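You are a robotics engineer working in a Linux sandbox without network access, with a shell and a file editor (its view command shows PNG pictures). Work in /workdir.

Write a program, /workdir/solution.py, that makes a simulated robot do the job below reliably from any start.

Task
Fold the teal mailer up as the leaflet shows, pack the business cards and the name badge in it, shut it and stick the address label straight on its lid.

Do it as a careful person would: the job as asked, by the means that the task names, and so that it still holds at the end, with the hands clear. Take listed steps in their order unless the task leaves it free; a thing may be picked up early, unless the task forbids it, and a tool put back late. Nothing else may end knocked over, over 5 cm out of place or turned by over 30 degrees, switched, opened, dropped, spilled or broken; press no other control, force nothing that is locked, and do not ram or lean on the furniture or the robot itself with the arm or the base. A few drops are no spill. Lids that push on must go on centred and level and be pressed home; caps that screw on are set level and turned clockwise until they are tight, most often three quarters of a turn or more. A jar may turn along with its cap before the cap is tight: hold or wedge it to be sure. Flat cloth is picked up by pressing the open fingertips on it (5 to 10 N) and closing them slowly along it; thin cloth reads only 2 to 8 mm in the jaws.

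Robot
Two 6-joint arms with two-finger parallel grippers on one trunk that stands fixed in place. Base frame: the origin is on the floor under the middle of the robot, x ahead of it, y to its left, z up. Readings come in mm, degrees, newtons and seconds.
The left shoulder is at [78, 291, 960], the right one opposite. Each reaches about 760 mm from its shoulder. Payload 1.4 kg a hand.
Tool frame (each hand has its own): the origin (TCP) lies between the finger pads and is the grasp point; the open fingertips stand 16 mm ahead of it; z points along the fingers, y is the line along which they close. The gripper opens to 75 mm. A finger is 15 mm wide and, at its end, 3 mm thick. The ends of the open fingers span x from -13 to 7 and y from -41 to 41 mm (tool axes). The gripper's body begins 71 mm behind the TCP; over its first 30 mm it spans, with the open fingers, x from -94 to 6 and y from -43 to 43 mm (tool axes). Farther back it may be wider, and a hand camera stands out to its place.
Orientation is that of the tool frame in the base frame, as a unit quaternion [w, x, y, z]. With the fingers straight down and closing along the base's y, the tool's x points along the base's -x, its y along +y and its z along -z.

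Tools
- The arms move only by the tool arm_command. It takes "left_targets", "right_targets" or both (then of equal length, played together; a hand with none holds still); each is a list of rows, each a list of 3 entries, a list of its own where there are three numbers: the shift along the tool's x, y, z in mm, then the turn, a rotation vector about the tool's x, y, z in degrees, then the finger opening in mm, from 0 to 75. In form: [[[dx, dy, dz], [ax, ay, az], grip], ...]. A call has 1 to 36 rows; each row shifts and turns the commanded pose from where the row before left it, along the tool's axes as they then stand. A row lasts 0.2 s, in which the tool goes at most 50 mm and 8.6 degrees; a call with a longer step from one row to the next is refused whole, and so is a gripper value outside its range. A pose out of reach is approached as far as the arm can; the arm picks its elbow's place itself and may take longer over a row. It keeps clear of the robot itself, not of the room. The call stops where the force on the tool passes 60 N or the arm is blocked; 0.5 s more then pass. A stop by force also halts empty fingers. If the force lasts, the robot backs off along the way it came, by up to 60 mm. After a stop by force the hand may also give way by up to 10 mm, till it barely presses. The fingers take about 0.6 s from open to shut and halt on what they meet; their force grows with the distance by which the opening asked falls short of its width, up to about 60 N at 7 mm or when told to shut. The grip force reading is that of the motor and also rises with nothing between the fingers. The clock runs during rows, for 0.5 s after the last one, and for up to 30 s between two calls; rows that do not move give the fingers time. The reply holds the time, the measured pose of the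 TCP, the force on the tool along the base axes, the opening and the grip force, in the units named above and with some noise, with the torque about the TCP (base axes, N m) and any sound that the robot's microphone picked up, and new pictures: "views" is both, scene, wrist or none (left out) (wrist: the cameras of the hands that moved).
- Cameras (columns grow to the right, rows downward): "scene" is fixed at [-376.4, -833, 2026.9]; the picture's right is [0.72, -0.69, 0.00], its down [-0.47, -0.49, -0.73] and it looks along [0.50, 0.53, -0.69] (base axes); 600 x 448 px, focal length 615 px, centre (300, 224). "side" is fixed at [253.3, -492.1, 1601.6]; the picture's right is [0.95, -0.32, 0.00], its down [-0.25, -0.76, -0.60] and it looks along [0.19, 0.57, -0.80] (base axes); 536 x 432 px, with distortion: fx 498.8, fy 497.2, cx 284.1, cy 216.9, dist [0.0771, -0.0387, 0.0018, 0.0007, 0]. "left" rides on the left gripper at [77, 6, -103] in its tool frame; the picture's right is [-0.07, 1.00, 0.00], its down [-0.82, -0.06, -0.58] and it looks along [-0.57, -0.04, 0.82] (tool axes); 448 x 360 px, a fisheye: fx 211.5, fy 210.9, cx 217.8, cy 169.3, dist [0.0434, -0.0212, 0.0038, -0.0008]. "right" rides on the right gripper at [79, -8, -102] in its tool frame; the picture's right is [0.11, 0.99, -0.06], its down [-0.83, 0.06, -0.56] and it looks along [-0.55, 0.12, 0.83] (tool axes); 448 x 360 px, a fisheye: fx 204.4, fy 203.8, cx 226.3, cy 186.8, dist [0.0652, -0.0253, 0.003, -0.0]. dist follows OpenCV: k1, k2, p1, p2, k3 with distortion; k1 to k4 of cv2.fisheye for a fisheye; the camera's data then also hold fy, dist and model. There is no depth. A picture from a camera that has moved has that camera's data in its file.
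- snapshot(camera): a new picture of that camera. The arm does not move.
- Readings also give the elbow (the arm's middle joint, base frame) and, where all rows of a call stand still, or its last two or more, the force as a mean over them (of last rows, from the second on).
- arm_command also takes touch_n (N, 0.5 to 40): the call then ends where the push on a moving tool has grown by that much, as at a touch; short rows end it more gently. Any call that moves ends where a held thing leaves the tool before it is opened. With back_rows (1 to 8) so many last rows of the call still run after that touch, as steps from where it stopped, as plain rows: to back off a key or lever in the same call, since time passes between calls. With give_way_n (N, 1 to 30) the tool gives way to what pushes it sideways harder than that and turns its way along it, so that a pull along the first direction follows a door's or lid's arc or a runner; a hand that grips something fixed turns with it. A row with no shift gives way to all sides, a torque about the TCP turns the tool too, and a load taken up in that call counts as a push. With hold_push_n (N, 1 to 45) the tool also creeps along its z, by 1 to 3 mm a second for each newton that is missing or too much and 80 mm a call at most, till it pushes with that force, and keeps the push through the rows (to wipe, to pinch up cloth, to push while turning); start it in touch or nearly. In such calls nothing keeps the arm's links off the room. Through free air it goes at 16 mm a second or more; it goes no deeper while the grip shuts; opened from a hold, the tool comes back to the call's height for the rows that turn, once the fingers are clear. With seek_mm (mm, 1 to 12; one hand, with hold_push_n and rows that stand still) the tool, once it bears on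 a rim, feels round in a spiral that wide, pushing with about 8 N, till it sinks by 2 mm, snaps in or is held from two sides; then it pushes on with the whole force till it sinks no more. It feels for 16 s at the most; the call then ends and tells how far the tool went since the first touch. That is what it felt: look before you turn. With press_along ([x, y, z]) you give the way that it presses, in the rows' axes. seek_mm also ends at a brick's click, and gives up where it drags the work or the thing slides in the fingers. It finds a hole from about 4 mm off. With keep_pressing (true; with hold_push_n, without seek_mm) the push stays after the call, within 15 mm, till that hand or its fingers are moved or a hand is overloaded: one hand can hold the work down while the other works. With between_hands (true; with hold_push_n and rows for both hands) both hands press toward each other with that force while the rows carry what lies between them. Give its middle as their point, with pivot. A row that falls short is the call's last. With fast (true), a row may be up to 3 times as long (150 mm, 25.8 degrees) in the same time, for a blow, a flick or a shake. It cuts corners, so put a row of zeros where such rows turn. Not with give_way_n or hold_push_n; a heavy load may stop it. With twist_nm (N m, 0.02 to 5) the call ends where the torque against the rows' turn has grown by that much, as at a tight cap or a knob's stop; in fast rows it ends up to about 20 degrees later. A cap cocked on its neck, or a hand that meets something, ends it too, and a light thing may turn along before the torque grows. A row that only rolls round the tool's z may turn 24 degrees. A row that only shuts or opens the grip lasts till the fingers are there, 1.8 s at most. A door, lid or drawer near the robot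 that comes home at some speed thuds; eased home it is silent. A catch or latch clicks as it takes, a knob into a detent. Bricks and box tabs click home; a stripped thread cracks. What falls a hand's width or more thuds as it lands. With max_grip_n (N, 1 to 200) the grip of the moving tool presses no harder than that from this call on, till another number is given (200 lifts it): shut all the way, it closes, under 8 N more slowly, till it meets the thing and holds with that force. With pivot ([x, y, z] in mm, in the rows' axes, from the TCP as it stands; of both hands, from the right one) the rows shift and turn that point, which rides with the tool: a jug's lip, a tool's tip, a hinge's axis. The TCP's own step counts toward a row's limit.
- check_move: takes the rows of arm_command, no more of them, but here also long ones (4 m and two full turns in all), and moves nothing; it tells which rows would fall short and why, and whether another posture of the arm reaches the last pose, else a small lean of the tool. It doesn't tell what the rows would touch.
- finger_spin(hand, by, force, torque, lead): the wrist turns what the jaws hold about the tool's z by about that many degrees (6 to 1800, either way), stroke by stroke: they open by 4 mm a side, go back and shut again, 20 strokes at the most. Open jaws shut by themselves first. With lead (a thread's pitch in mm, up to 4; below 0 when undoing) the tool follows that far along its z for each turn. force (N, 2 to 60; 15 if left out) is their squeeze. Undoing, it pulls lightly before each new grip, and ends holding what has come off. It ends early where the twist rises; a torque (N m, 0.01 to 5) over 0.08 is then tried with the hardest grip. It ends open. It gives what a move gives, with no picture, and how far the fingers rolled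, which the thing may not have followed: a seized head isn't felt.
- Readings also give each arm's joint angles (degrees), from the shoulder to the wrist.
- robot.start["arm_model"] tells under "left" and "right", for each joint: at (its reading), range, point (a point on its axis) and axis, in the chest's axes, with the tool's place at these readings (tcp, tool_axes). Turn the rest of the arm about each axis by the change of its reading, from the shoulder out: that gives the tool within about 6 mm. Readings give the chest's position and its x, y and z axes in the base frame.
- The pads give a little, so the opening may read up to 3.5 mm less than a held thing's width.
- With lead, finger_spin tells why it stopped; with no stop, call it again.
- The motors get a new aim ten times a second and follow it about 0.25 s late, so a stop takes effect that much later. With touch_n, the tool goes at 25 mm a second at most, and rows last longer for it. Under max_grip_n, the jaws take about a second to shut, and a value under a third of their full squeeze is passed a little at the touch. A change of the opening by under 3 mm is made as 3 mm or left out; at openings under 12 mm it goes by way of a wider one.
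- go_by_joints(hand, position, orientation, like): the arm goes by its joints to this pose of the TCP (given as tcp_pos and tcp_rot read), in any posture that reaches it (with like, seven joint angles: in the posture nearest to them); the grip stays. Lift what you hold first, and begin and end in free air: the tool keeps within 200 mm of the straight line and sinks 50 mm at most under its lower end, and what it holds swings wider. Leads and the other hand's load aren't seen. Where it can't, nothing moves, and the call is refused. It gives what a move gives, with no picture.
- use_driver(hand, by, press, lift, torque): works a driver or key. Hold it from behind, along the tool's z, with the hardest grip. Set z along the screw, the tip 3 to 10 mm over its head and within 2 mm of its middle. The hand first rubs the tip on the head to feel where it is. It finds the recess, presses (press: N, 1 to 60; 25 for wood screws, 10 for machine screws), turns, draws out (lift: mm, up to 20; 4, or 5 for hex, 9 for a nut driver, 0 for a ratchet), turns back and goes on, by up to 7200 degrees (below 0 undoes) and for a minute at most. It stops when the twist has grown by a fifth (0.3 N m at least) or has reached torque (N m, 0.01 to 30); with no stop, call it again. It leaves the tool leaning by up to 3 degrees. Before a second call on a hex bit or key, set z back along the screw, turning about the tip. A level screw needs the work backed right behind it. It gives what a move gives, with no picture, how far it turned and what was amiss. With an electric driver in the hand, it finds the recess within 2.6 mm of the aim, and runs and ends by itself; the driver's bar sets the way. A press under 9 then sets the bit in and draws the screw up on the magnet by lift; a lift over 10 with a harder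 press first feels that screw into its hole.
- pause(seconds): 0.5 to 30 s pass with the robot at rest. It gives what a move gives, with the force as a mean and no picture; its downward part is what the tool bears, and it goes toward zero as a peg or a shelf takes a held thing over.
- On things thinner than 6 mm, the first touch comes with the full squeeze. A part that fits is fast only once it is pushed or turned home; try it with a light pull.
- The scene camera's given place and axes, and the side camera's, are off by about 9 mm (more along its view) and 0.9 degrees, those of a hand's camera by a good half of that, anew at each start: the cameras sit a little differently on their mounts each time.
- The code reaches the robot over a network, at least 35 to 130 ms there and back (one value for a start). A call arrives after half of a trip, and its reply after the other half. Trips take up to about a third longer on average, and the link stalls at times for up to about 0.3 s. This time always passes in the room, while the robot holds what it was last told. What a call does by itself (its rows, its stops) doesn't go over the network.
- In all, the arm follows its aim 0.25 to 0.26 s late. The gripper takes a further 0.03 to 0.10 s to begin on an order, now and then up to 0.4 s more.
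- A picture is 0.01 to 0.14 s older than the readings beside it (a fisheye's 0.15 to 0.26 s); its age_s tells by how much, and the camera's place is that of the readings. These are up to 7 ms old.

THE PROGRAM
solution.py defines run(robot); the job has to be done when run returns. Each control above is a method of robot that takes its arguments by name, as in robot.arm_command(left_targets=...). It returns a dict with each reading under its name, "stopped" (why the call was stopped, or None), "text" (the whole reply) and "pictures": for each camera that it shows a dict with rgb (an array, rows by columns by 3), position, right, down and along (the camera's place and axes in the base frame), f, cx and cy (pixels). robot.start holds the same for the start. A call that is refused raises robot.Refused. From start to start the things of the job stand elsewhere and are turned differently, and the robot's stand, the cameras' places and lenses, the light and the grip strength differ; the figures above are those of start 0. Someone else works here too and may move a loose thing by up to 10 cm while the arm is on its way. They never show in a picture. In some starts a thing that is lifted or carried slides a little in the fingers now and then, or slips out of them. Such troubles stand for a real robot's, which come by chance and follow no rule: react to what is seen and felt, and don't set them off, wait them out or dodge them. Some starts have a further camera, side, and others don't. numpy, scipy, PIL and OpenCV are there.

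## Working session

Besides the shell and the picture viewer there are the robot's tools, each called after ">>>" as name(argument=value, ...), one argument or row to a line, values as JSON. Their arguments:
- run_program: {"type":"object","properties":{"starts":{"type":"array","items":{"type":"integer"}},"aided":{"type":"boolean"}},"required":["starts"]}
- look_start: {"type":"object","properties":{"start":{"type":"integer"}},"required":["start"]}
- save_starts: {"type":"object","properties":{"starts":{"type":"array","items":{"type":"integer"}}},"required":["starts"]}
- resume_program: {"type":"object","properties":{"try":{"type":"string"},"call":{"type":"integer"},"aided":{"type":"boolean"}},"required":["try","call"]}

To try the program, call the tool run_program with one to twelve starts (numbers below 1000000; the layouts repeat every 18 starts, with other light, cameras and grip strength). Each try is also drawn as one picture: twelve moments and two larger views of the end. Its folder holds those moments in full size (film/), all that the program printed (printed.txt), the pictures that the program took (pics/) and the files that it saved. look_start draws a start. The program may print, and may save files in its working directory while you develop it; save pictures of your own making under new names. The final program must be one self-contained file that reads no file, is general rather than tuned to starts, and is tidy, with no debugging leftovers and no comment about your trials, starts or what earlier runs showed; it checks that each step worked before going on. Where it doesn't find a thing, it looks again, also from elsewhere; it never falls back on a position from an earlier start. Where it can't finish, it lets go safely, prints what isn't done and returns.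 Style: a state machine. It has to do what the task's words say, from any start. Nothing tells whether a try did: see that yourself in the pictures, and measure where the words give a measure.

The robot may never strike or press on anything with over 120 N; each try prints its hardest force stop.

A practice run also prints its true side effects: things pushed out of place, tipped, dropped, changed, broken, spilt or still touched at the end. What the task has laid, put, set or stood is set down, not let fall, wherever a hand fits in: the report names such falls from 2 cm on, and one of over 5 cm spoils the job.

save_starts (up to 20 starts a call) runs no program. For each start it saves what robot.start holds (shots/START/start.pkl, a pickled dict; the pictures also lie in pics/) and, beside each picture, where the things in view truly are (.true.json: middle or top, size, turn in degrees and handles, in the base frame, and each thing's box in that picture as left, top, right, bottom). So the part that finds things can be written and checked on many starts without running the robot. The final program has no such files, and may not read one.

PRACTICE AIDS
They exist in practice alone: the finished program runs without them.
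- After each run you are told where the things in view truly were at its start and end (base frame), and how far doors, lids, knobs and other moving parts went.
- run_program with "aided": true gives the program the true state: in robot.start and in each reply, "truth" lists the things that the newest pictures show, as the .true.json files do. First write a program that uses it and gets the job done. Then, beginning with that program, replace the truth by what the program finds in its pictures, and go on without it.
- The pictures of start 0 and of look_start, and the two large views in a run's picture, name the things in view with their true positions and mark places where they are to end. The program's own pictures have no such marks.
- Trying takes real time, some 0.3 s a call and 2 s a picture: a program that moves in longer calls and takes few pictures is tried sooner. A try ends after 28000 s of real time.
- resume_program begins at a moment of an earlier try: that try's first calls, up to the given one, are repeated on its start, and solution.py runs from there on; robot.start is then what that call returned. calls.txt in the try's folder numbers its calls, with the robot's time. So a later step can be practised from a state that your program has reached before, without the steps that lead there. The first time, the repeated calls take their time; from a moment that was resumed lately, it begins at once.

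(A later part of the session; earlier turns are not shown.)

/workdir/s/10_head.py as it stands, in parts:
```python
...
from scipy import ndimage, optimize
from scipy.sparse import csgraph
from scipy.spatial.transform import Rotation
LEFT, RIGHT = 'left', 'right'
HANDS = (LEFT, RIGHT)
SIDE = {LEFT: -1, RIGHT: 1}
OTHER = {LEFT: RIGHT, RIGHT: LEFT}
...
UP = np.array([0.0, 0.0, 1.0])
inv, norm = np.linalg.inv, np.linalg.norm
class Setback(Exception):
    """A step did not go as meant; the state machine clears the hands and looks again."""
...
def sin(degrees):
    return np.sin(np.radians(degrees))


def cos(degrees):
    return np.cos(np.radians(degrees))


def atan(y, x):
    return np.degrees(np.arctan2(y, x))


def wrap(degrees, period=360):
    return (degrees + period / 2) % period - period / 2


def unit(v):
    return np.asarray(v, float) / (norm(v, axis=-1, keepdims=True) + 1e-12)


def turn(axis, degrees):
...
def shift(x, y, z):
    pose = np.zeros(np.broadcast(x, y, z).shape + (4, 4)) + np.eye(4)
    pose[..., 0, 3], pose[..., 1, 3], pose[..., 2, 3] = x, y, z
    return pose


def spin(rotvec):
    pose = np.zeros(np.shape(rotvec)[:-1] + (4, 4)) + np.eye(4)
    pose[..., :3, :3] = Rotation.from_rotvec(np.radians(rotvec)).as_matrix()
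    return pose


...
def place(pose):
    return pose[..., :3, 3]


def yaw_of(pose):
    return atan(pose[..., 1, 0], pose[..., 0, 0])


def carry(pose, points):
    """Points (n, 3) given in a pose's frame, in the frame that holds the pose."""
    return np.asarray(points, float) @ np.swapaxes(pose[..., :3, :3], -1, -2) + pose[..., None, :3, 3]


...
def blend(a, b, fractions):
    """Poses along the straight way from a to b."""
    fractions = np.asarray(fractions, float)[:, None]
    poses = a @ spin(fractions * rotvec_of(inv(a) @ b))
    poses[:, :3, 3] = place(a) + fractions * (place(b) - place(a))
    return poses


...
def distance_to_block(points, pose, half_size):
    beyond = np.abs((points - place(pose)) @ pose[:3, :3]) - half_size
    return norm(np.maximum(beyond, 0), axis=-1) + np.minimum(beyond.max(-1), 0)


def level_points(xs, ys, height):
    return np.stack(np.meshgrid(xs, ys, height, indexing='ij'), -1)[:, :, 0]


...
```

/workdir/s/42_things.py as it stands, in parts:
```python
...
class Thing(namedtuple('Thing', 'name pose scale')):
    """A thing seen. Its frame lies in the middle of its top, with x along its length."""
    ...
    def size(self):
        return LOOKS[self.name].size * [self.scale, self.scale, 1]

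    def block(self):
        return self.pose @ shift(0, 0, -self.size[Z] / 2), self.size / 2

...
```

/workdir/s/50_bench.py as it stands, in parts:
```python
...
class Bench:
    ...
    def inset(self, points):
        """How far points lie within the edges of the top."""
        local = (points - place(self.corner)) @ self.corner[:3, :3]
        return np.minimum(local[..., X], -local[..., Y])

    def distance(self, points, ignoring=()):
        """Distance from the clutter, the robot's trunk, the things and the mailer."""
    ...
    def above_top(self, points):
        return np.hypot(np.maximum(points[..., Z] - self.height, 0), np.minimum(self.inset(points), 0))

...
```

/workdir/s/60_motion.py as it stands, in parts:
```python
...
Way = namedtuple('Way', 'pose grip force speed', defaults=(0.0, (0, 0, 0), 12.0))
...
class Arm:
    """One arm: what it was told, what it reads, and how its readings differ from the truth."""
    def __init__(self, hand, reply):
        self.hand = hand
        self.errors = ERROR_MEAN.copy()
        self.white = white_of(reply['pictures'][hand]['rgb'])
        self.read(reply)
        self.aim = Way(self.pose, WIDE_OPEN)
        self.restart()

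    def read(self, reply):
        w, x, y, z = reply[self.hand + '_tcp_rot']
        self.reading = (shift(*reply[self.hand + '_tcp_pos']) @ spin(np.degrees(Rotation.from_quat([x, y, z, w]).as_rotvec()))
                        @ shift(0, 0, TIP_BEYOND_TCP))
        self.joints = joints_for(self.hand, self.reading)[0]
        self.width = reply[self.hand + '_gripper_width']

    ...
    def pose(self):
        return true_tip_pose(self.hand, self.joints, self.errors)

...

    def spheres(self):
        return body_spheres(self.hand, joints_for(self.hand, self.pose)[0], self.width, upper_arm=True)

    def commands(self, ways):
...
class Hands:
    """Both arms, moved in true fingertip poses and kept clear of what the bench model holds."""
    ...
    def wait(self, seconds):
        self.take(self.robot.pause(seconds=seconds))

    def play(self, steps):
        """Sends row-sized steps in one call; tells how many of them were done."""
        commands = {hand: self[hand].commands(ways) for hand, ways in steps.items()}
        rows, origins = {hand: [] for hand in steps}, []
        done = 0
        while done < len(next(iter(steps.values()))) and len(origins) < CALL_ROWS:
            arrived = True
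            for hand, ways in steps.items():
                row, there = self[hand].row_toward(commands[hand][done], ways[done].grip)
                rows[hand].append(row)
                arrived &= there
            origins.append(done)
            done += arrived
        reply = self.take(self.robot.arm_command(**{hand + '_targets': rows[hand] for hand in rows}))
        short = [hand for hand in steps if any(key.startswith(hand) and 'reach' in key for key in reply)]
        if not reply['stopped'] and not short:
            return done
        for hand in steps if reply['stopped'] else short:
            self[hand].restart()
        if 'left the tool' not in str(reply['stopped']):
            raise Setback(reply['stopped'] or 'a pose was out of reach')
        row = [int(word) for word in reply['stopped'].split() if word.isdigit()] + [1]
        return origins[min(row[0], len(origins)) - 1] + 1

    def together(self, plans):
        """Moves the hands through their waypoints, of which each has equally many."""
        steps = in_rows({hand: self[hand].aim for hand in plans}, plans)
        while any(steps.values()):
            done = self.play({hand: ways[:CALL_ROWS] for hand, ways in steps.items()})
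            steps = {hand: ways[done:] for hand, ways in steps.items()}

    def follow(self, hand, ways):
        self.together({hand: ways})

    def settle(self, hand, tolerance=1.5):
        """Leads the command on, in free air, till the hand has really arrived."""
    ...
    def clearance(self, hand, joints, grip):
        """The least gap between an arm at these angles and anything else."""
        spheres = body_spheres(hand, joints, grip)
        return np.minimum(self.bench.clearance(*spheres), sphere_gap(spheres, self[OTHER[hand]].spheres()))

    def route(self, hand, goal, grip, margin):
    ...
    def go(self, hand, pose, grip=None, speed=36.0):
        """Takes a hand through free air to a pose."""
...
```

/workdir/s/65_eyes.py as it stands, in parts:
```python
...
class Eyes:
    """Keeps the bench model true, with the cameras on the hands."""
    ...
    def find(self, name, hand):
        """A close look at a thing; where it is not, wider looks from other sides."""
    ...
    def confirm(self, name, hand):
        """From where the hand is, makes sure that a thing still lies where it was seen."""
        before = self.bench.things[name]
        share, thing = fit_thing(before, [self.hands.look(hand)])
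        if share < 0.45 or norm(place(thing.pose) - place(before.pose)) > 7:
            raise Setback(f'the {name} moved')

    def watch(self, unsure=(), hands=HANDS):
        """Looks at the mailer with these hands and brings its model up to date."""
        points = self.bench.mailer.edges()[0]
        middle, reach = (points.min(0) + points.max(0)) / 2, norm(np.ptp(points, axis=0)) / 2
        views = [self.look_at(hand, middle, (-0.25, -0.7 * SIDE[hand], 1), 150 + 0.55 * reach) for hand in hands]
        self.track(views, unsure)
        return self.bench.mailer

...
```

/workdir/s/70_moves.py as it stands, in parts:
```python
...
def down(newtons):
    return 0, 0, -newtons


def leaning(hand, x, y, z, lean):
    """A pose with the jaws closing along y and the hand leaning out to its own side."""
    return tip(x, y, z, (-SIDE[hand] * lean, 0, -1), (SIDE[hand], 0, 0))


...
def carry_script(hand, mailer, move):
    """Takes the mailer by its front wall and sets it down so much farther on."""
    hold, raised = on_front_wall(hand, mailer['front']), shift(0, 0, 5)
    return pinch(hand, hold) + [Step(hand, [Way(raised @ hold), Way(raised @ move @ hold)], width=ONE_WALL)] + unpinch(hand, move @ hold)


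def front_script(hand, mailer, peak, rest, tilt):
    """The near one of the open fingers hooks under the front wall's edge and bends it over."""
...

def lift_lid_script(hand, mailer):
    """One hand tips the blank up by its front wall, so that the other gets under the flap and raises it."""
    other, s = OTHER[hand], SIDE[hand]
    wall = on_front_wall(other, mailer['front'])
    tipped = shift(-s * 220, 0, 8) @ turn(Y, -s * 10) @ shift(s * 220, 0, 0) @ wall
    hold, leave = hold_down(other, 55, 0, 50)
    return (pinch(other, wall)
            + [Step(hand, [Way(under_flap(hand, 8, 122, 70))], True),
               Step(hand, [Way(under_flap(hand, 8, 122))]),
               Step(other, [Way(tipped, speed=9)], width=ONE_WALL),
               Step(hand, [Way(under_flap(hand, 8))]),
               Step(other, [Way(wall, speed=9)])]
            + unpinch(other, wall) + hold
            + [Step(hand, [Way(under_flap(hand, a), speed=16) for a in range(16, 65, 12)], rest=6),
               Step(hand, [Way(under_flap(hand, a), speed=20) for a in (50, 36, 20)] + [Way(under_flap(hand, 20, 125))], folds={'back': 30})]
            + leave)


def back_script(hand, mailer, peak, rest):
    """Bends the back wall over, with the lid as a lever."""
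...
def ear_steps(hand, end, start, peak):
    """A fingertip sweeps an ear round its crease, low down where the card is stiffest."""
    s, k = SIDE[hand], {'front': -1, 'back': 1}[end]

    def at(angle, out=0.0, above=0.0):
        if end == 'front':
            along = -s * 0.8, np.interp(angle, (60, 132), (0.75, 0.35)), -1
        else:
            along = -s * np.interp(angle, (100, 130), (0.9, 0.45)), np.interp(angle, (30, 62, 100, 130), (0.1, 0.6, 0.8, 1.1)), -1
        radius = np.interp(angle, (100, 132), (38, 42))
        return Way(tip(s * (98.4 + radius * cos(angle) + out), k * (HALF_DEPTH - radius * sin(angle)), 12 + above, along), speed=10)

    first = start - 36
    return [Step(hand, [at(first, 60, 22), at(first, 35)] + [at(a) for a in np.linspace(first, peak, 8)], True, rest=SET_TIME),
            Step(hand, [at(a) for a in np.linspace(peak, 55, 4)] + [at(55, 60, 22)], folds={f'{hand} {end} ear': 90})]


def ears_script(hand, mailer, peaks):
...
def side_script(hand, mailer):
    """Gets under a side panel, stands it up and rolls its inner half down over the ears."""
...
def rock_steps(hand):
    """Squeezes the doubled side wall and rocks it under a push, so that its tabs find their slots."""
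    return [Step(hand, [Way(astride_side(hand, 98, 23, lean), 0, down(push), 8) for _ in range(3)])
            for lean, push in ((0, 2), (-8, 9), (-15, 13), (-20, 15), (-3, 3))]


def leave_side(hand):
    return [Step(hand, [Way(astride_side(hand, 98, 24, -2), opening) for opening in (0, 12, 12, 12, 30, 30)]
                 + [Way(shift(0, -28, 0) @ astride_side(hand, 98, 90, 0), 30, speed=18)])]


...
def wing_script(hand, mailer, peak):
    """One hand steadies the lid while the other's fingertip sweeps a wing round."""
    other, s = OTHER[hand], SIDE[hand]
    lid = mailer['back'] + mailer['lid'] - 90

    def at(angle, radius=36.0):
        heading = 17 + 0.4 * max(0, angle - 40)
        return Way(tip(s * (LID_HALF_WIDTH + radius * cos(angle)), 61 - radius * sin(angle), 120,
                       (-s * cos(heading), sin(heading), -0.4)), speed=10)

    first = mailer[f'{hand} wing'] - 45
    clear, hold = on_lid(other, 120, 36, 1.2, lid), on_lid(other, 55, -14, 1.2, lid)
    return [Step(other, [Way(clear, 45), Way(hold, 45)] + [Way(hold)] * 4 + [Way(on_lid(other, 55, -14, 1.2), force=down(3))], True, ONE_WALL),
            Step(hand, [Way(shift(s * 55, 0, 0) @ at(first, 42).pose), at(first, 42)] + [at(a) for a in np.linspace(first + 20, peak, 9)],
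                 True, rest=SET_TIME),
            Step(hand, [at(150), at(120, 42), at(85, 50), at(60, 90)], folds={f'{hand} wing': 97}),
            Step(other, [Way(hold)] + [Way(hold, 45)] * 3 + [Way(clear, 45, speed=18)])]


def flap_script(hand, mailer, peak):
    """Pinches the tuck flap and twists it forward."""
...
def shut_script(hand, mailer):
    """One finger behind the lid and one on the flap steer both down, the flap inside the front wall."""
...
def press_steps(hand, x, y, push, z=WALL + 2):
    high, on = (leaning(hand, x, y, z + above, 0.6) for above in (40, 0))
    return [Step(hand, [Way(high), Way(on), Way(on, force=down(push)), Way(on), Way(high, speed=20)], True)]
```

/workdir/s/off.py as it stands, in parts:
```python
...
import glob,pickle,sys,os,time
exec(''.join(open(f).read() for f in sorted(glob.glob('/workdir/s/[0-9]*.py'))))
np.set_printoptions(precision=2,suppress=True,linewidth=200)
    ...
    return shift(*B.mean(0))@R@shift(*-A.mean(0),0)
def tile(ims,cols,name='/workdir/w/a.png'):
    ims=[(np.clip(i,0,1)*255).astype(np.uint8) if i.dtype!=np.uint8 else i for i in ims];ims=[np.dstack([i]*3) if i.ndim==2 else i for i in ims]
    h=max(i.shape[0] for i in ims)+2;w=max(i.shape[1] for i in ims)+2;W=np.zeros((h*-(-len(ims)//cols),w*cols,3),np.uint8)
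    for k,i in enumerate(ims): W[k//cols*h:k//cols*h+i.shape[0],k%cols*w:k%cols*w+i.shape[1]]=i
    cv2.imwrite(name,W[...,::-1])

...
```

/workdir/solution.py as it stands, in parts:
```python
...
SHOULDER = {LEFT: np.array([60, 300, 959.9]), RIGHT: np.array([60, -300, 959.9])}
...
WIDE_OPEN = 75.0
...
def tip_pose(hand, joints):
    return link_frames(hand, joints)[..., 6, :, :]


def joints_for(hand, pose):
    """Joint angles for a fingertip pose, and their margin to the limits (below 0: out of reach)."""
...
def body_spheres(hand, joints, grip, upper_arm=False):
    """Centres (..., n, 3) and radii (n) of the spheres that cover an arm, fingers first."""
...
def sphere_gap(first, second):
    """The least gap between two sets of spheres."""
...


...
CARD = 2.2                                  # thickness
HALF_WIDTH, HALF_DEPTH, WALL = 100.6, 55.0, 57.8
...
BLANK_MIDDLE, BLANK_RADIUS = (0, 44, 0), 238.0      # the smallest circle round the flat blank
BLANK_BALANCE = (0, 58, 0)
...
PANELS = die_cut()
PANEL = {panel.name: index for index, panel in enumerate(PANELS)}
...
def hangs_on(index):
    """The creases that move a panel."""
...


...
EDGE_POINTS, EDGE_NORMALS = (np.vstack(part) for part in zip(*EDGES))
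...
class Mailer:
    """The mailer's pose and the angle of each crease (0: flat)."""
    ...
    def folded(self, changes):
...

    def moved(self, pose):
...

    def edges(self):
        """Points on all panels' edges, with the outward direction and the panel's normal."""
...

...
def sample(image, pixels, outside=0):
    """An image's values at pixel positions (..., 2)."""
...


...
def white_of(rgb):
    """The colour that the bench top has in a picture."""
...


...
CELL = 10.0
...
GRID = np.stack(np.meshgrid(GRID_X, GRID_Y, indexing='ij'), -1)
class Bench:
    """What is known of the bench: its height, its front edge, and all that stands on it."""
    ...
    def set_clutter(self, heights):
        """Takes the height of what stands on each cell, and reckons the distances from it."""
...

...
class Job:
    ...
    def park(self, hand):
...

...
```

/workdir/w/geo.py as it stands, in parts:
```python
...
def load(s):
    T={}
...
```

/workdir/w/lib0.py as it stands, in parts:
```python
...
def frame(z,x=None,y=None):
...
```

```bash
cd /workdir/s; cat > 72_handling.py <<'E'
# ----------------------------------------------------------------------- moves in a thing's frame

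def on_item(item, half_turn, tilt):
    """A grip across an item's width, with the hand leaning back along its length."""
    return turn(Z, half_turn) @ shift(2, 0, 3 + 7 * abs(sin(tilt)) - item.size[Z]) @ turn(Y, 180 - tilt)


def pick_script(hand, item, hold):
    width = item.size[Y]
    wide, tight = min(width + 22, WIDE_OPEN), width - 6
    return [Step(hand, [Way(shift(0, 0, 45) @ hold, wide)], True),
            Step(hand, [Way(hold, wide, speed=10)] * 2 + [Way(hold, tight)] * 4 + [Way(shift(0, 0, 45) @ hold, tight)],
                 width=(tight + 1, width + 5))]


def put_script(hand, item, hold, depth, slack):
    width = item.size[Y]
    tight, loose, low = width - 6, width + slack, shift(0, 0, 2.5) @ hold
    return [Step(hand, [Way(shift(0, 0, depth) @ hold @ shift(0, 0, -8), tight)], True, (tight + 1, width + 5)),
            Step(hand, [Way(shift(0, 0, depth / 2) @ hold, tight), Way(low, tight, speed=8), Way(low, tight)] + [Way(low, loose)] * 4
                 + [Way(shift(0, 0, depth - 15) @ hold @ shift(0, 0, -20), loose)])]


def seat_in_mailer(item, things):
    """Where an item's top belongs: clear of the ends, where the lid's wings come down."""
    cards = things[CARDS].size[X]
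    x, y, yaw = (74 - cards / 2, 3, 180) if item.name == CARDS else (61 - cards - item.size[Y] / 2, 5, 90)
    return shift(x, y, item.size[Z] + CARD / 2) @ turn(Z, yaw)


def rake_script(hand, item, heading, tilt, roll):
    """The shut fingers bear on an item's far edge and draw it nearer."""
    far = min(item.size[X] / max(abs(cos(heading)), 0.01), item.size[Y] / max(abs(sin(heading)), 0.01)) / 2 + 8

    def at(x, z, tilt):
        return turn(Z, heading) @ shift(far + x, 0, z) @ turn(Y, 180 - tilt) @ turn(Z, roll)

    after = max(tilt - 15, 15)
    return [Step(hand, [Way(at(-10, 35, tilt))], True),
            Step(hand, [Way(at(0, 5, tilt)), Way(at(0, -7, tilt), force=down(1.5)), Way(at(-105, -8, after), force=down(1.5), speed=9),
                        Way(at(-100, -6, after)), Way(at(-100, 40, after))])]


def on_label(x, z, swing, pitch, side, back=0.0):
    """Jaws round the label's free end; with a swing they come from aside and take a corner."""
    corner = -16 * np.clip(swing / 30, -1, 1)
    return shift(x, corner, z) @ turn(Z, swing) @ tip(-back, 0, 0, (cos(pitch), 0, -sin(pitch)), (0, side, 0))


def peel_script(hand, swing, pitch, side):
    def at(x, z, back=0.0, pitch=pitch):
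        return on_label(x, z, swing, pitch, side, back)

    return [Step(hand, [Way(at(-27, 14, 38), 26)], True),
            Step(hand, [Way(at(-27, 2, 24), 24), Way(at(-27, 0), 24, speed=8), Way(at(-27, 0), 24)]),
            Step(hand, [Way(at(-27, 0), 12)] + [Way(at(-27, 0))] * 4
                 + [Way(at(-25, 10), speed=5), Way(at(-21, 25), speed=5), Way(at(-17, 45), speed=5), Way(at(-20, 85), speed=8)])]


def lay_script(hand, swing, side):
    """Rolls the label down from its far end; the other hand pins it while the jaws draw off."""
    def at(x, z, pitch, back=0.0):
        return on_label(x, z, swing, pitch, side, back)

    return ([Step(hand, [Way(at(-19, 75, 30))], True)],
            [Step(hand, [Way(at(-19, 50, 30), speed=8)] + [Way(at(*stage), speed=5) for stage in ((-19, 36, 30), (-24, 20, 25), (-28, 6, 22))])],
            [Step(hand, [Way(at(-28, 9, 22), 12)] * 4 + [Way(at(-28, 9, 22, 30), 12, speed=5), Way(at(-28, 35, 22, 70), 12)])])


E
cat > 74_worker.py <<'E'
# ------------------------------------------------------------------------------ playing scripts

LEANS = np.array([0, -6, 6, -12, 12, -18, 18, -24, 24.0])      # about the line on which the jaws close
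NO_LEAN = LEANS[:1]
TIP_SPHERES = np.r_[0:4, 10:14]


def key_ways(script, hand):
    """Poses and openings that stand for all of a hand's waypoints."""
    ways = [way for step in script if step.hand == hand for way in step.ways]
    marks = np.array([(way.pose[:3] * [70, 70, 70, 1]).ravel() for way in ways])
    chosen = [0]
    while (gaps := norm(marks[:, None] - marks[chosen], axis=-1).min(1)).max() > 22:
        chosen.append(gaps.argmax())
    return np.array([ways[k].pose for k in chosen]), np.array([ways[k].grip for k in chosen])


class Worker:
    """Judges where a script can be played, and plays it."""

    def __init__(self, hands):
        self.hands, self.bench = hands, hands.bench

    def strains(self, hand, poses, grips, ignoring):
        """For each pose: 0 if it is well in reach and clear of everything, else the more the worse."""
        joints, margin = joints_for(hand, poses)
        centres, radii = body_spheres(hand, joints, grips)
        gaps = (self.bench.distance(centres, ignoring) - radii).min(-1)
        above = np.delete(self.bench.above_top(centres) - radii, TIP_SPHERES, -1).min(-1)
        return 4 * np.maximum(6 - margin, 0) + 3 * np.maximum(12 - gaps, 0) + 3 * np.maximum(2 - above, 0)

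    def judge(self, script, frames, ignoring, leans=LEANS):
        """For each frame, the strain of a script played there, and each hand's best lean."""
        total, best = 0, {}
        for hand in {step.hand for step in script}:
            poses, grips = key_ways(script, hand)
            strains = np.array([self.strains(hand, frames[..., None, :, :] @ poses @ turn(Y, lean), grips, ignoring).max(-1)
                                + 0.3 * abs(lean) for lean in leans])
            total, best[hand] = total + strains.min(0), leans[strains.argmin(0)]
        return total, best

    def sweep(self, script, frame):
        """Centres and radii of spheres that cover the arms' ways through a script."""
        spheres = []
        for hand, lean in self.judge(script, frame, (MAILER,) + ITEMS)[1].items():
            poses, grips = key_ways(script, hand)
            centres, radii = body_spheres(hand, joints_for(hand, frame @ poses @ turn(Y, lean))[0], grips)
            spheres.append(np.c_[centres.reshape(-1, 3), np.tile(radii, len(poses))])
        return np.vstack(spheres)

    def play(self, script, frame, leans=None):
        for step in script:
            lean = turn(Y, leans[step.hand] if leans else 0)
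            ways = [way._replace(pose=frame @ way.pose @ lean, force=frame[:3, :3] @ way.force) for way in step.ways]
            if step.routed:
                self.hands.go(step.hand, ways[0].pose, ways[0].grip)
                self.hands.settle(step.hand)
                ways = ways[1:]
            self.hands.follow(step.hand, ways)
            if step.width and not step.width[0] < self.hands[step.hand].width < step.width[1]:
                raise Setback(f'the {step.hand} hand does not hold what it should')
            if step.rest:
                self.hands.wait(step.rest)
            self.bench.mailer = self.bench.mailer.folded(step.folds)


E
cat > 76_shove.py <<'E'
# ------------------------------------------------------------------------- sliding the flat blank

# Inside corners of the blank's outline: where a fingertip sits, and where it comes down beside it.
NOOKS = np.array([[(s * x, y, 0) for x, y in nook] for s in (-1, 1) for nook in
                  (((151, -59.5), (166, -71)), ((151, 59.5), (166, 73)), ((113, 116), (138, 125)), ((92, 222), (108, 232)))])
NOOK_PAIRS = np.array([pair for a, b in ((0, 1), (1, 0), (2, 2), (0, 2), (2, 0), (0, 3), (3, 0)) for pair in ((a, b + 4), (b + 4, a))])
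RIM = EDGE_POINTS[::5]


def pushing(hand, points):
    """Poses for shut fingertips on the bench, as upright as the reach allows."""
    out = points - SHOULDER[hand]
    tilt = np.interp(norm(out[..., :2], axis=-1), (250, 450, 680), (-10, 6, 48))
    return shift(*np.moveaxis(points, -1, 0)) @ turn(Z, atan(out[..., Y], out[..., X])) @ turn(Y, 180 - tilt) @ shift(-3, 0, 0)


class Slider:
    """Moves the flat blank with two fingertips, set into opposite inside corners of its outline."""
    BEARING, SQUEEZE, DRAG = 1.8, 0.8, 1.4

    def __init__(self, worker):
        self.worker, self.hands, self.bench = worker, worker.hands, worker.bench

    def hardship(self, poses):
        """What it costs to pass through each of these poses of the blank."""
        bench, ground = self.bench, GRID + [0, 0, self.bench.height + 5]

        def on_map(values, points):
            return sample(values, ((points[..., :2] - GRID[0, 0, :2]) / CELL)[..., ::-1], values.min())

        fixed = bench.distance(ground, (MAILER,) + ITEMS)
        rim, nooks = carry(poses, RIM), carry(poses, NOOKS[:, 0])
        room = {hand: on_map(np.min([fixed - 40, bench.inset(ground) - 22, 655 - norm((ground - SHOULDER[hand])[..., :2], axis=-1)], 0),
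                             nooks)[:, NOOK_PAIRS[:, k]] for k, hand in enumerate(HANDS)}
        abreast = (nooks[:, NOOK_PAIRS[:, 0], Y] - nooks[:, NOOK_PAIRS[:, 1], Y] - 130) / 3
        return (1 + 0.02 * np.maximum(28 - on_map(fixed, rim).min(1), 0) ** 2
                + 0.03 * np.clip(25 - on_map(bench.distance(ground, (MAILER,)), rim).min(1), 0, 25)
                + 0.5 * np.maximum(-np.min([room[LEFT], room[RIGHT], abreast], 0).max(1), 0)
                + np.maximum(90 - bench.inset(place(poses @ shift(*BLANK_BALANCE))), 0))

    def path(self, goal):
        """Poses of the blank, from where it lies to the goal."""
        axes = np.arange(300, 641, 20.0), np.arange(-340, 341, 20.0), np.arange(0, 360, 10.0)
        states = np.stack(np.meshgrid(*axes, indexing='ij'), -1)
        index, states = np.arange(states.size // 3).reshape(states.shape[:3]), states.reshape(-1, 3)

        def poses_of(states):
            return shift(states[:, 0], states[:, 1], place(goal)[Z]) @ turn(Z, states[:, 2]) @ inv(shift(*BLANK_MIDDLE))

        def lengths(steps):
            return norm(np.c_[steps[:, :2], 2.8 * wrap(steps[:, 2])], axis=1)

        hardship = np.concatenate([self.hardship(poses_of(part)) for part in np.array_split(states, 12)])
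        sources = np.tile(index.ravel(), 27)
        targets = np.concatenate([np.roll(index, step, (0, 1, 2)).ravel() for step in itertools.product((-1, 0, 1), repeat=3)])
        spans = lengths(states[targets] - states[sources])
        near = spans < 50
        graph = csr_matrix(((spans * (hardship[sources] + hardship[targets]))[near], (sources[near], targets[near])))
        ends = np.array([np.r_[place(pose @ shift(*BLANK_MIDDLE))[:2], yaw_of(pose)] for pose in (self.bench.mailer.pose, goal)])
        first, last = (lengths(states - end).argmin() for end in ends)
        toward = csgraph.dijkstra(graph, indices=last, return_predecessors=True)[1]
        chain = [first]
        while chain[-1] != last:
            chain.append(toward[chain[-1]])
        course = np.vstack([ends[:1], states[chain[1:-1]], ends[1:]])
        course[:, 2] = np.unwrap(course[:, 2], period=360)
        for _ in range(3):
            course[1:-1] = (course[:-2] + course[1:-1] + course[2:]) / 3
        return poses_of(course)

    def stroke(self, path):
        """For the pair of corners that follows the path farthest: each hand's poses, from its landing on."""
        best = (1, 0, None)
        for pair in NOOK_PAIRS:
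            tracks = {hand: pushing(hand, np.vstack([carry(path[0], NOOKS[nook, 1:]), carry(path, NOOKS[nook, :1])[:, 0]]) - UP)
                      for hand, nook in zip(HANDS, pair)}
            gap = sphere_gap(*(body_spheres(hand, joints_for(hand, tracks[hand])[0], 0, True) for hand in HANDS))
            fine = gap > 25
            for hand, poses in tracks.items():
                fine &= (self.worker.strains(hand, shift(0, 0, 5) @ poses, 0, (MAILER,)) < 12) & (self.bench.inset(place(poses)) > 15)
            count = np.cumprod(fine).sum()
            if count > 2:
                best = max(best, (count, gap[:count].min(), tracks), key=lambda option: option[:2])
        if best[2] is None:
            raise Setback('the blank offers the fingertips no hold')
        return {hand: poses[:best[0]] for hand, poses in best[2].items()}

    def slide(self, path):
        hands, tracks = self.hands, self.stroke(path)
        for hand in sorted(HANDS, key=lambda hand: SIDE[hand] * place(tracks[hand][0])[Y]):
            hands.go(hand, shift(0, 0, 35) @ tracks[hand][0], 0)
        hands.together({hand: [Way(poses[0]), Way(poses[0], force=down(self.BEARING))] for hand, poses in tracks.items()})
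        urge = {hand: np.zeros(3) for hand in HANDS}
        count = len(tracks[LEFT])
        for k in list(range(1, count)) + [count - 1] * 2:
            inward = {hand: unit(place(tracks[OTHER[hand]][k] - tracks[hand][k])) for hand in HANDS}
            hands.together({hand: [Way(poses[k], 0, urge[hand] + down(self.BEARING) + self.SQUEEZE * inward[hand]
                                       + self.DRAG * unit(place(poses[k] - poses[k - 1])), 9)] for hand, poses in tracks.items()})
            lags = {hand: place(tracks[hand][k] - hands[hand].pose) * [1, 1, 0] for hand in HANDS}
            caged = np.clip(np.mean([lags[hand] @ inward[hand] for hand in HANDS]), -5, 5)
            for hand in HANDS:
                urge[hand] = np.clip(urge[hand] + 0.07 * (lags[hand] - caged * inward[hand]), -2.5, 2.5)
        hands.together({hand: [Way(poses[-1]), Way(shift(*(8 * UP - 6 * inward[hand])) @ poses[-1]),
                               Way(shift(*(50 * UP - 10 * inward[hand])) @ poses[-1], speed=20)] for hand, poses in tracks.items()})
        self.bench.mailer = self.bench.mailer.moved(path[count - 2])


E
python3 - <<'E'
t=open('10_head.py').read()
t=t.replace("from scipy.sparse import csgraph","from scipy.sparse import csgraph, csr_matrix")
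open('10_head.py','w').write(t)
t=open('60_motion.py').read()
t=t.replace("""        self.white = white_of(reply['pictures'][hand]['rgb'])
""","""        self.white = white_of(reply['pictures'][hand]['rgb'])
        self.load = None                        # the thing held, posed in the fingertips' frame
""")
t=t.replace("""        spheres = body_spheres(hand, joints, grip)
        return np.minimum(self.bench.clearance(*spheres), sphere_gap(spheres, self[OTHER[hand]].spheres()))
""","""        other = self[OTHER[hand]]
        spheres = self[hand].spheres(joints, grip)
        return np.minimum(self.bench.clearance(*spheres),
                          sphere_gap(spheres, other.spheres(joints_for(other.hand, other.pose)[0], other.width, True)))
""")
t=t.replace("""    def spheres(self):
        return body_spheres(self.hand, joints_for(self.hand, self.pose)[0], self.width, upper_arm=True)
""","""    def spheres(self, joints, grip, upper_arm=False):
        \"\"\"The spheres that cover the arm and what it holds.\"\"\"
        centres, radii = body_spheres(self.hand, joints, grip, upper_arm)
        if self.load is None:
            return centres, radii
        return np.concatenate([centres, carry(tip_pose(self.hand, joints), self.load.corners())], -2), np.r_[radii, [10] * 8]
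""")
open('60_motion.py','w').write(t)
E
cat > 80_job.py <<'E'
# ---------------------------------------------------------------------------- the state machine

SITES = np.array(list(itertools.product(np.arange(335, 486, 15.0), np.arange(-240, 241, 24.0), np.arange(-114, -65, 8.0))))
OVERHANG = 28           # of the front wall over the bench's edge, for the first fold
SPRING = 0.58           # the part of a bend that stays in a crease
LABEL_SEAT = shift(15, 0, WALL + CARD)
PATIENCE = 12           # setbacks that one state may have


class Job:
    """Each state is a method that does a part of the job, or sees it done, and names the next state."""

    def __init__(self, robot):
        self.bench = Bench()
        self.hands = Hands(robot, self.bench)
        self.eyes, self.worker = Eyes(self.hands), Worker(self.hands)
        self.slider = Slider(self.worker)
        self.state, self.visits = 'survey', Counter()
        self.peaks, self.locked, self.packed = {}, set(), set()

    @property
    def mailer(self):
        return self.bench.mailer

    def run(self):
        while self.state != 'done':
            self.visits[self.state] += 1
            if self.visits[self.state] > PATIENCE:
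                print(f'Not finished: stopped at the step "{self.state}".')
                break
            self.advance()

    def advance(self):
        try:
            self.state = getattr(self, self.state)()
        except Setback as setback:
            print(f'{self.state}: {setback}')
            self.recover()

    def recover(self):
        raise SystemExit

    # ---- choosing where to work

    def loose_items(self):
        return [self.bench.things[name] for name in ITEMS if name not in self.packed]

    def site_costs(self, sites):
        """How poor these places are for the mailer as it is, whatever is to be done there."""
        points = carry(sites, self.mailer.moved(np.eye(4)).edges()[0][::5])
        gaps = self.bench.distance(points, (MAILER,) + ITEMS).min(1)
        crowding = sum(distance_to_block(points, *item.block()).min(1) < 15 for item in self.loose_items())
        return 3 * np.maximum(15 - gaps, 0) + 8 * crowding

    def best_site(self, scripts, sites, fits_here):
        """The best pose for the mailer (None: where it is) and the best of the scripts to play there."""
        x, y = place(sites)[:, X], place(sites)[:, Y]
        costs = self.site_costs(sites)
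        liking = 0.06 * np.abs(x - 395) + 0.025 * np.abs(y) + 0.12 * np.abs(yaw_of(sites) + 90 - 0.6 * atan(y, x))
        few = np.argsort(costs + liking)[:90:2]
        sites, costs = sites[few], costs[few] + 6 + 0.5 * liking[few]
        if fits_here:
            sites, costs = np.concatenate([sites, self.mailer.pose[None]]), np.r_[costs, 0]
        totals = np.array([costs + self.worker.judge(script, sites, (MAILER,) + ITEMS)[0] + 2 * rank for rank, script in enumerate(scripts)])
        choice, site = np.unravel_index(totals.argmin(), totals.shape)
        LOG('site', choice, place(sites[site]), yaw_of(sites[site]), totals.min(), totals[:, -1] if fits_here else '')
        return None if fits_here and site == len(sites) - 1 else sites[site], choice

    def work_on_mailer(self, scripts, later=()):
        """Takes the mailer to where one of the scripts can be played, makes room, and gives the script and the leans."""
        def supported(poses):
            floor = carry(poses, [(x, -HALF_DEPTH, 0) for x in (-HALF_WIDTH, HALF_WIDTH)])
            return self.bench.inset(floor).min(-1)

        sites = shift(SITES[:, 0], SITES[:, 1], place(self.mailer.pose)[Z]) @ turn(Z, SITES[:, 2])
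        site, choice = self.best_site([script + list(later) for script in scripts], sites[supported(sites) > 10], supported(self.mailer.pose) > 0)
        if site is not None:
            self.carry_mailer(site)
        self.make_room(self.worker.sweep(scripts[choice], self.mailer.pose))
        leans = self.worker.judge(scripts[choice] + list(later), self.mailer.pose, (MAILER,) + ITEMS)[1]
        LOG('leans', leans)
        self.worker.play(scripts[choice], self.mailer.pose, leans)
        return leans

    def swept_by(self, path):
        points = carry(path, self.mailer.moved(np.eye(4)).edges()[0][::4]).reshape(-1, 3)
        return np.c_[points, np.full(len(points), 4)]

    def carry_mailer(self, site):
        here = self.mailer.pose
        scripts = [carry_script(hand, self.mailer, inv(here) @ site) for hand in HANDS]
        (_, leans), script = min(((self.worker.judge(script, here, (MAILER,) + ITEMS), script) for script in scripts), key=lambda o: o[0][0])
        self.make_room(np.vstack([self.swept_by(blend(here, site, np.linspace(0, 1, 8))), self.worker.sweep(script, here)]))
        self.worker.play(script, here, leans)
        self.bench.mailer = self.mailer.moved(site)
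        self.eyes.watch()

    def make_room(self, spheres):
        """Sets aside the items that lie in the way of these spheres (x, y, z, radius)."""
        for item in self.loose_items():
            if (distance_to_block(spheres[:, :3], *item.block()) - spheres[:, 3]).min() < 10:
                self.set_aside(item.name, spheres)

    # ---- handling the items

    def easiest(self, options, frame, ignoring, limit=20):
        """Of (cost, script, ...) tuples, the one with the least cost and strain, or None."""
        costs = [option[0] + self.worker.judge(option[1], frame, ignoring, NO_LEAN)[0] for option in options]
        LOG('easiest', np.argmin(costs), min(costs), options[np.argmin(costs)][0])
        return options[np.argmin(costs)] if min(costs) < limit else None

    def pick_up(self, item, tilts):
        """Picks an item up, if a grip with one of these tilts is in reach; tells the grip or None."""
        options = [(rank, pick_script(RIGHT, item, on_item(item, half_turn, tilt)), half_turn, tilt)
                   for rank, tilt in enumerate(tilts) for half_turn in (0, 180)]
        flat = (MAILER,) if self.mailer['front'] < 20 else ()
        best = self.easiest(options, item.pose, (item.name,) + flat)
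        if best is None:
            return None
        _, script, half_turn, tilt = best
        self.worker.play(script[:1], item.pose)
        self.eyes.confirm(item.name, RIGHT)
        self.worker.play(script[1:], item.pose)
        hold = on_item(item, 0, tilt)
        self.hands[RIGHT].load = item._replace(pose=inv(hold) @ turn(Z, half_turn))
        del self.bench.things[item.name]
        return hold

    def put_down(self, hold, seat, depth, slack):
        item = self.hands[RIGHT].load
        self.worker.play(put_script(RIGHT, item, hold, depth, slack), seat)
        self.hands[RIGHT].load = None
        self.eyes.note(item._replace(pose=seat @ hold @ item.pose))

    def rake(self, item):
        out = place(item.pose) - SHOULDER[RIGHT]
        options = [(abs(aside) / 5 + tilt / 10, rake_script(RIGHT, item, atan(out[Y], out[X]) - yaw_of(item.pose) + aside, tilt, roll))
                   for aside in (0, -15, 15) for tilt in range(20, 61, 4) for roll in (0, 90, -90)]
        best = self.easiest(options, item.pose, (item.name,), 60)
        if best is None:
            raise Setback(f'the {item.name} cannot be reached')
        self.worker.play(best[1], item.pose)
        self.eyes.note(item._replace(pose=shift(*-90 * unit(out * [1, 1, 0])) @ item.pose))

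    def set_aside(self, name, spheres):
        """Lays an item where it is easy to pick up and clear of these spheres."""
        self.eyes.park(LEFT)
        for _ in range(4):
            item = self.eyes.find(name, RIGHT)
            hold = self.pick_up(item, (20, 30, 10, 0, 38, -10, 45))
            if hold is not None:
                break
            self.rake(item)
        else:
            raise Setback(f'the {name} cannot be picked up')
        spots = level_points(np.arange(260, 640, 15.0), np.arange(-620, 60, 15.0), self.bench.height + item.size[Z]).reshape(-1, 3)
        out = (spots - SHOULDER[RIGHT]) * [1, 1, 0]
        seats = shift(*spots.T) @ turn(Z, atan(out[:, Y], out[:, X]))
        corners = carry(seats, item._replace(pose=np.eye(4)).corners()[1::2])
        low = spheres[spheres[:, Z] - spheres[:, 3] < self.bench.height + 40]
        room = np.min([self.bench.distance(corners).min(1), self.bench.distance(spots) - 25, self.bench.inset(corners).min(1) + 15,
                       [(distance_to_block(low[:, :3], seat, item.size / 2) - low[:, 3]).min() for seat in seats]], 0)
        costs = (0.03 * np.maximum(55 - room, 0) ** 2 + 0.04 * np.abs(norm(out, axis=1) - 430) + 0.01 * spots[:, Y]
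                 + self.worker.judge(put_script(RIGHT, item, hold, 45, 16), seats, (), NO_LEAN)[0])
        LOG('aside', name, spots[costs.argmin()], costs.min(), room[costs.argmin()])
        self.put_down(hold, seats[costs.argmin()], 45, 16)

    def next_peak(self, crease, usual, wanted, most):
        """How far to overbend a crease: as usual at first, then by what the last bend fell short."""
        if crease in self.peaks and self.mailer[crease] > wanted - 30:
            usual = max(usual, self.peaks[crease] + (wanted - self.mailer[crease]) / SPRING)
        self.peaks[crease] = min(usual, most)
        return self.peaks[crease]

    # ---- the states

    def survey(self):
        self.eyes.survey()
        return 'lay_out_blank'

    def lay_out_blank(self):
        """Slides the blank till its front wall juts out over the bench's edge, and makes the first fold."""
        def overhangs(poses):
            return -self.bench.inset(carry(poses, [(x, -HALF_DEPTH - WALL, 0) for x in (-55, 55)]))

        if self.mailer['front'] > 50:
            return 'lift_lid'
        facing_edge = turn(Z, yaw_of(self.bench.corner) - 90)
        sites = shift(400, np.arange(-260, 261, 10.0), place(self.mailer.pose)[Z]) @ facing_edge
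        sites = sites @ shift(0, overhangs(sites).mean(1) - OVERHANG, 0)
        scripts = [front_script(hand, self.mailer, 125, 70, tilt) for tilt in (30, 24, 18) for hand in HANDS]
        here = overhangs(self.mailer.pose)
        site, choice = self.best_site(scripts, sites, self.mailer['front'] > 20 or (here.min() > 18 and here.max() < 55))
        if site is None:
            self.make_room(self.worker.sweep(scripts[choice], self.mailer.pose))
            self.worker.play(scripts[choice], self.mailer.pose, self.worker.judge(scripts[choice], self.mailer.pose, (MAILER,) + ITEMS)[1])
            self.peaks['front'] = 125
            self.eyes.watch(['front'])
        else:
            path = self.slider.path(site)
            self.make_room(self.swept_by(path) + [0, 0, 0, 10])
            self.slider.slide(path)
            self.eyes.watch()
        return 'lay_out_blank'

    def lift_lid(self):
        if self.mailer['back'] > 16:
            return 'fold_back'
        self.work_on_mailer([lift_lid_script(hand, self.mailer) for hand in (RIGHT, LEFT)])
        self.eyes.watch(['back', 'front'])
        return 'lift_lid'

    def fold_back(self):
        if self.mailer['back'] > 83 or (self.mailer['back'] > 75 and self.peaks.get('back') == 174):
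            return 'fold_front'
        peak = self.next_peak('back', 157, 87, 174)
        self.work_on_mailer([back_script(hand, self.mailer, peak, 86) for hand in (RIGHT, LEFT)])
        self.eyes.watch(['back', 'front'])
        return 'fold_back'

    def fold_front(self):
        if self.mailer['front'] > 83 or (self.mailer['front'] > 75 and self.peaks['front'] == 168):
            return 'fold_ears'
        peak = self.next_peak('front', 135, 87, 168)
        self.work_on_mailer([front_script(hand, self.mailer, peak, 87, 24) for hand in HANDS])
        self.eyes.watch(['front'])
        return 'fold_front'

    def fold_ears(self):
        for hand in HANDS:
            peaks = {end: self.next_peak(f'{hand} {end} ear', usual, 93, 162) for end, usual in (('back', 152), ('front', 134))
                     if hand not in self.locked and self.mailer[f'{hand} {end} ear'] < 84}
            if peaks:
                self.work_on_mailer([ears_script(hand, self.mailer, peaks)])
                self.eyes.watch([f'{hand} back ear', f'{hand} front ear'])
                return 'fold_ears'
        return 'fold_sides'

    def fold_sides(self):
        for hand in (RIGHT, LEFT):
            if hand not in self.locked:
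                clicks = self.hands.clicks
                leans = self.work_on_mailer([side_script(hand, self.mailer)], rock_steps(hand))
                for _ in range(4):
                    for step in rock_steps(hand):
                        if self.hands.clicks < clicks + 2:
                            self.worker.play([step], self.mailer.pose, leans)
                self.worker.play(leave_side(hand), self.mailer.pose, leans)
                self.eyes.watch([f'{hand} {part}' for part in ('outer', 'top', 'inner')])
                if self.hands.clicks > clicks:
                    self.locked.add(hand)
                return 'fold_sides'
        return 'pack'

    def pack(self):
        for name, tilts in ((CARDS, (20, 28, 12, 35)), (BADGE, (38, 34, 42))):
            if name not in self.packed:
                item = self.bench.things[name]
                seat = seat_in_mailer(item, self.bench.things)
                self.eyes.park(LEFT)
                hold = self.pick_up(self.eyes.find(name, RIGHT), tilts)
                if hold is None:
                    self.set_aside(name, self.swept_by(self.mailer.pose[None]))
                    return 'pack'
                self.eyes.watch(hands=[LEFT])
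                self.eyes.park(LEFT)
                self.put_down(hold, self.mailer.pose @ seat, 78, 8)
                self.packed.add(name)
                self.eyes.watch()
                return 'pack'
        return 'fold_wings'

    def fold_wings(self):
        for hand in HANDS:
            if self.mailer[f'{hand} wing'] < 92:
                self.work_on_mailer([wing_script(hand, self.mailer, self.next_peak(f'{hand} wing', 174, 98, 195))])
                self.eyes.watch([f'{hand} wing'])
                return 'fold_wings'
        return 'fold_flap'

    def fold_flap(self):
        if self.mailer['flap'] > 45:
            return 'shut'
        self.work_on_mailer([flap_script(hand, self.mailer, 110) for hand in HANDS])
        self.eyes.watch(['flap'])
        return 'fold_flap'

    def shut(self):
        if self.mailer['lid'] > 70:
            return 'stick_label'
        self.eyes.park(LEFT)
        self.work_on_mailer([shut_script(RIGHT, self.mailer)])
        self.eyes.watch(['lid'])
        self.worker.play(press_steps(RIGHT, 0, -38, 6), self.mailer.pose)
        self.eyes.watch(['lid'])
        return 'shut'

    def stick_label(self):
        self.eyes.park(RIGHT)
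        label = self.eyes.find(LABEL, LEFT)
        options = []
        for swing, side in itertools.product(range(-75, 76, 15), (1, -1)):
            seats = self.mailer.pose @ LABEL_SEAT @ turn(Z, np.array([90, -90]))
            strains = self.worker.judge(sum(lay_script(LEFT, swing, side), []), seats, (MAILER,) + ITEMS, NO_LEAN)[0]
            options += [(strains.min() + 0.25 * abs(swing) + 0.4 * (pitch - 30), peel_script(LEFT, swing, pitch, side),
                         swing, side, (90, -90)[strains.argmin()], pitch) for pitch in range(30, 56, 5)]
        _, peel, swing, side, yaw, pitch = self.easiest(options, label.pose, (LABEL,), np.inf)
        LOG('label', swing, side, yaw, pitch)
        self.worker.play(peel, label.pose)
        self.hands[LEFT].load = label._replace(pose=inv(on_label(-27, 0, swing, 0, side)))
        del self.bench.things[LABEL]
        seat = self.mailer.pose @ LABEL_SEAT @ turn(Z, yaw)
        hover, lay, leave = lay_script(LEFT, swing, side)
        self.worker.play(hover + lay, seat)
        self.hands[LEFT].load = None
        high, on = (leaning(RIGHT, *place(LABEL_SEAT @ turn(Z, yaw) @ shift(16, 0, z)), 0.9) for z in (35, 1))
        self.worker.play([Step(RIGHT, [Way(high), Way(on), Way(on, force=down(6))], True)], self.mailer.pose)
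        self.worker.play(leave, seat)
        self.worker.play([Step(RIGHT, [Way(on), Way(high)])], self.mailer.pose)
        self.eyes.park(LEFT)
        for x, y in ((-5, 0), (-28, -16), (-28, 16), (28, 16), (28, -16)):
            self.worker.play(press_steps(RIGHT, *place(LABEL_SEAT @ turn(Z, yaw) @ shift(x, y, 0))[:2], 5), self.mailer.pose)
        self.eyes.watch()
        return 'done'


def run(robot):
    Job(robot).run()
E
cat > dev.py <<'E'


# ---- DEV
import pickle, time, traceback, zlib, base64, io, builtins
np.set_printoptions(precision=1, suppress=True, linewidth=200)
def print(*a, end='\n'): open('out.txt', 'a').write(' '.join(('%.1f' % x if isinstance(x, (float, np.floating)) else str(x)) for x in a) + end)
def LOG(*a): print('   ', *[{k[0]: int(v) for k, v in x.items()} if isinstance(x, dict) else x for x in a])
SHORT = lambda n: ''.join(w[0] for w in n.split()) if ' ' in n else n[:2]
TN = {'front': 'front wall', 'back': 'back wall', 'lid': 'lid', 'flap': 'tuck flap'}
for _s in HANDS: TN.update({f'{_s} {a}': f'{_s} {b}' for a, b in (('front ear',) * 2, ('back ear',) * 2, ('wing', 'lid wing'), ('outer', 'outer wall'), ('top', 'wall top'), ('inner', 'inner wall'))})
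TN = {k: 'teal mailer ' + v for k, v in TN.items()}; TN['floor'] = 'teal mailer'
TC = {'floor': (0, 0), 'lid': (0, 166.7), 'flap': (0, 246.5), 'back': (0, 83.9), 'front': (0, -83.9)}
for _s in HANDS: TC.update({f'{_s} {n}': (SIDE[_s] * x, y) for n, (x, y) in {'wing': (114.2, 168.2), 'back ear': (122.6, 82.4), 'front ear': (122.6, -82.4), 'outer': (129.8, 0), 'top': (161.2, 0), 'inner': (192, 0)}.items()})
def true_mailer(T, fresh, old=None):
    ang = np.array([T[TN[n]].get('now', 0) if TN[n] in fresh or (old is None and TN[n] in T) else (0 if old is None else old[n]) for n in PANEL], float)
    m = Mailer(np.eye(4), ang); N = [n for n in PANEL if TN[n] in fresh and all(TN[PANELS[k].name] in fresh for k in hangs_on(PANEL[n]))]
    f = T['teal mailer']
    if len(N) < 4: return Mailer(shift(*f['centre']) @ turn(Z, f['yaw']), ang)
    A = np.array([place(m.frames[PANEL[n]] @ shift(*TC[n], 0)) for n in N]); B = np.array([T[TN[n]]['centre'] for n in N])
    R = turn(Z, np.degrees(np.angle((((B - B.mean(0))[:, :2] @ [1, 1j]) * ((A - A.mean(0))[:, :2] @ [1, 1j]).conj()).sum())))
    return Mailer(shift(*B.mean(0)) @ R @ shift(*-A.mean(0)), ang)
def brief(m): return '%d,%d,%d/%.0f ' % (*place(m.pose).round(), yaw_of(m.pose)) + ' '.join('%s=%.0f' % (SHORT(n), m[n]) for n in PANEL if abs(m[n]) > 2.5)
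class Tap:
    def __init__(s, r): s.r = r; s.start = r.start; s.Refused = r.Refused; s.n = 0; s.log = []; s.T = {}; s.age = {}; s.states = []; s.tracks = []; s.note('start', {}, r.start)
    def note(s, name, k, r):
        for t in r.get('truth', []):
            o = s.T.get(t['name'])
            if o and 'mailer' not in t['name'] and 'slat' not in t['name'] and norm(np.subtract(o['centre'], t['centre'])) > 4: print('   ~#%d' % s.n, t['name'], np.int32(t['centre']), int(t.get('yaw', 0)), t.get('tilt'))
            s.T[t['name']] = t; s.age[t['name']] = s.n
        s.t = r.get('time_s', 0)
        j = globals().get('JOB')
        s.log.append((s.n, name, k, {a: ({c: {u: v for u, v in p.items() if u != 'rgb'} for c, p in b.items()} if a == 'pictures' else b) for a, b in r.items() if a != 'text'},
                      j and {h: (j.hands[h].command, j.hands[h].wanted, j.hands[h].aim.pose, j.hands[h].aim.force, j.hands[h].errors) for h in HANDS}))
        ex = [f'{a}: {r[a]}'[:110] for a in r if (a not in s.start or a == 'stopped') and r[a] is not None and not any(w in a for w in ('allow', 'mean', 'truth', 'taken'))]
        if ex: print('   !#%d' % s.n, *ex)
    def fresh(s, n): return {k for k, a in s.age.items() if a >= n}
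    def __getattr__(s, name):
        def call(**k):
            if name == 'arm_command' and globals().get('FILM'): k['views'] = 'scene'
            r = getattr(s.r, name)(**k); s.n += 1; s.note(name, k, r); return r
        return call
class _P(pickle.Pickler):
    def persistent_id(s, o):
        if isinstance(o, Tap): return 'TAP'
        if isinstance(o, type) and globals().get(o.__name__) is o and o.__name__ != 'Counter': return o.__name__
class _U(pickle.Unpickler):
    def persistent_load(s, n): return globals()[n]
def dump_job(j):
    d = j.bench.distances; j.bench.distances = None; f = io.BytesIO(); _P(f).dump(j); j.bench.distances = d; return zlib.compress(f.getvalue())
def load_job(b):
    j = _U(io.BytesIO(zlib.decompress(b))).load(); j.bench.set_clutter(j.bench.clutter); return j
def save(): pickle.dump(TAP.log, open('log.pkl', 'wb')); pickle.dump((TAP.states, TAP.tracks), open('states.pkl', 'wb'))
def hook(cls, name):
    def deco(f): old = getattr(cls, name); setattr(cls, name, lambda s, *a, **k: f(old, s, *a, **k))
    return deco
@hook(Job, 'advance')
def _(old, s):
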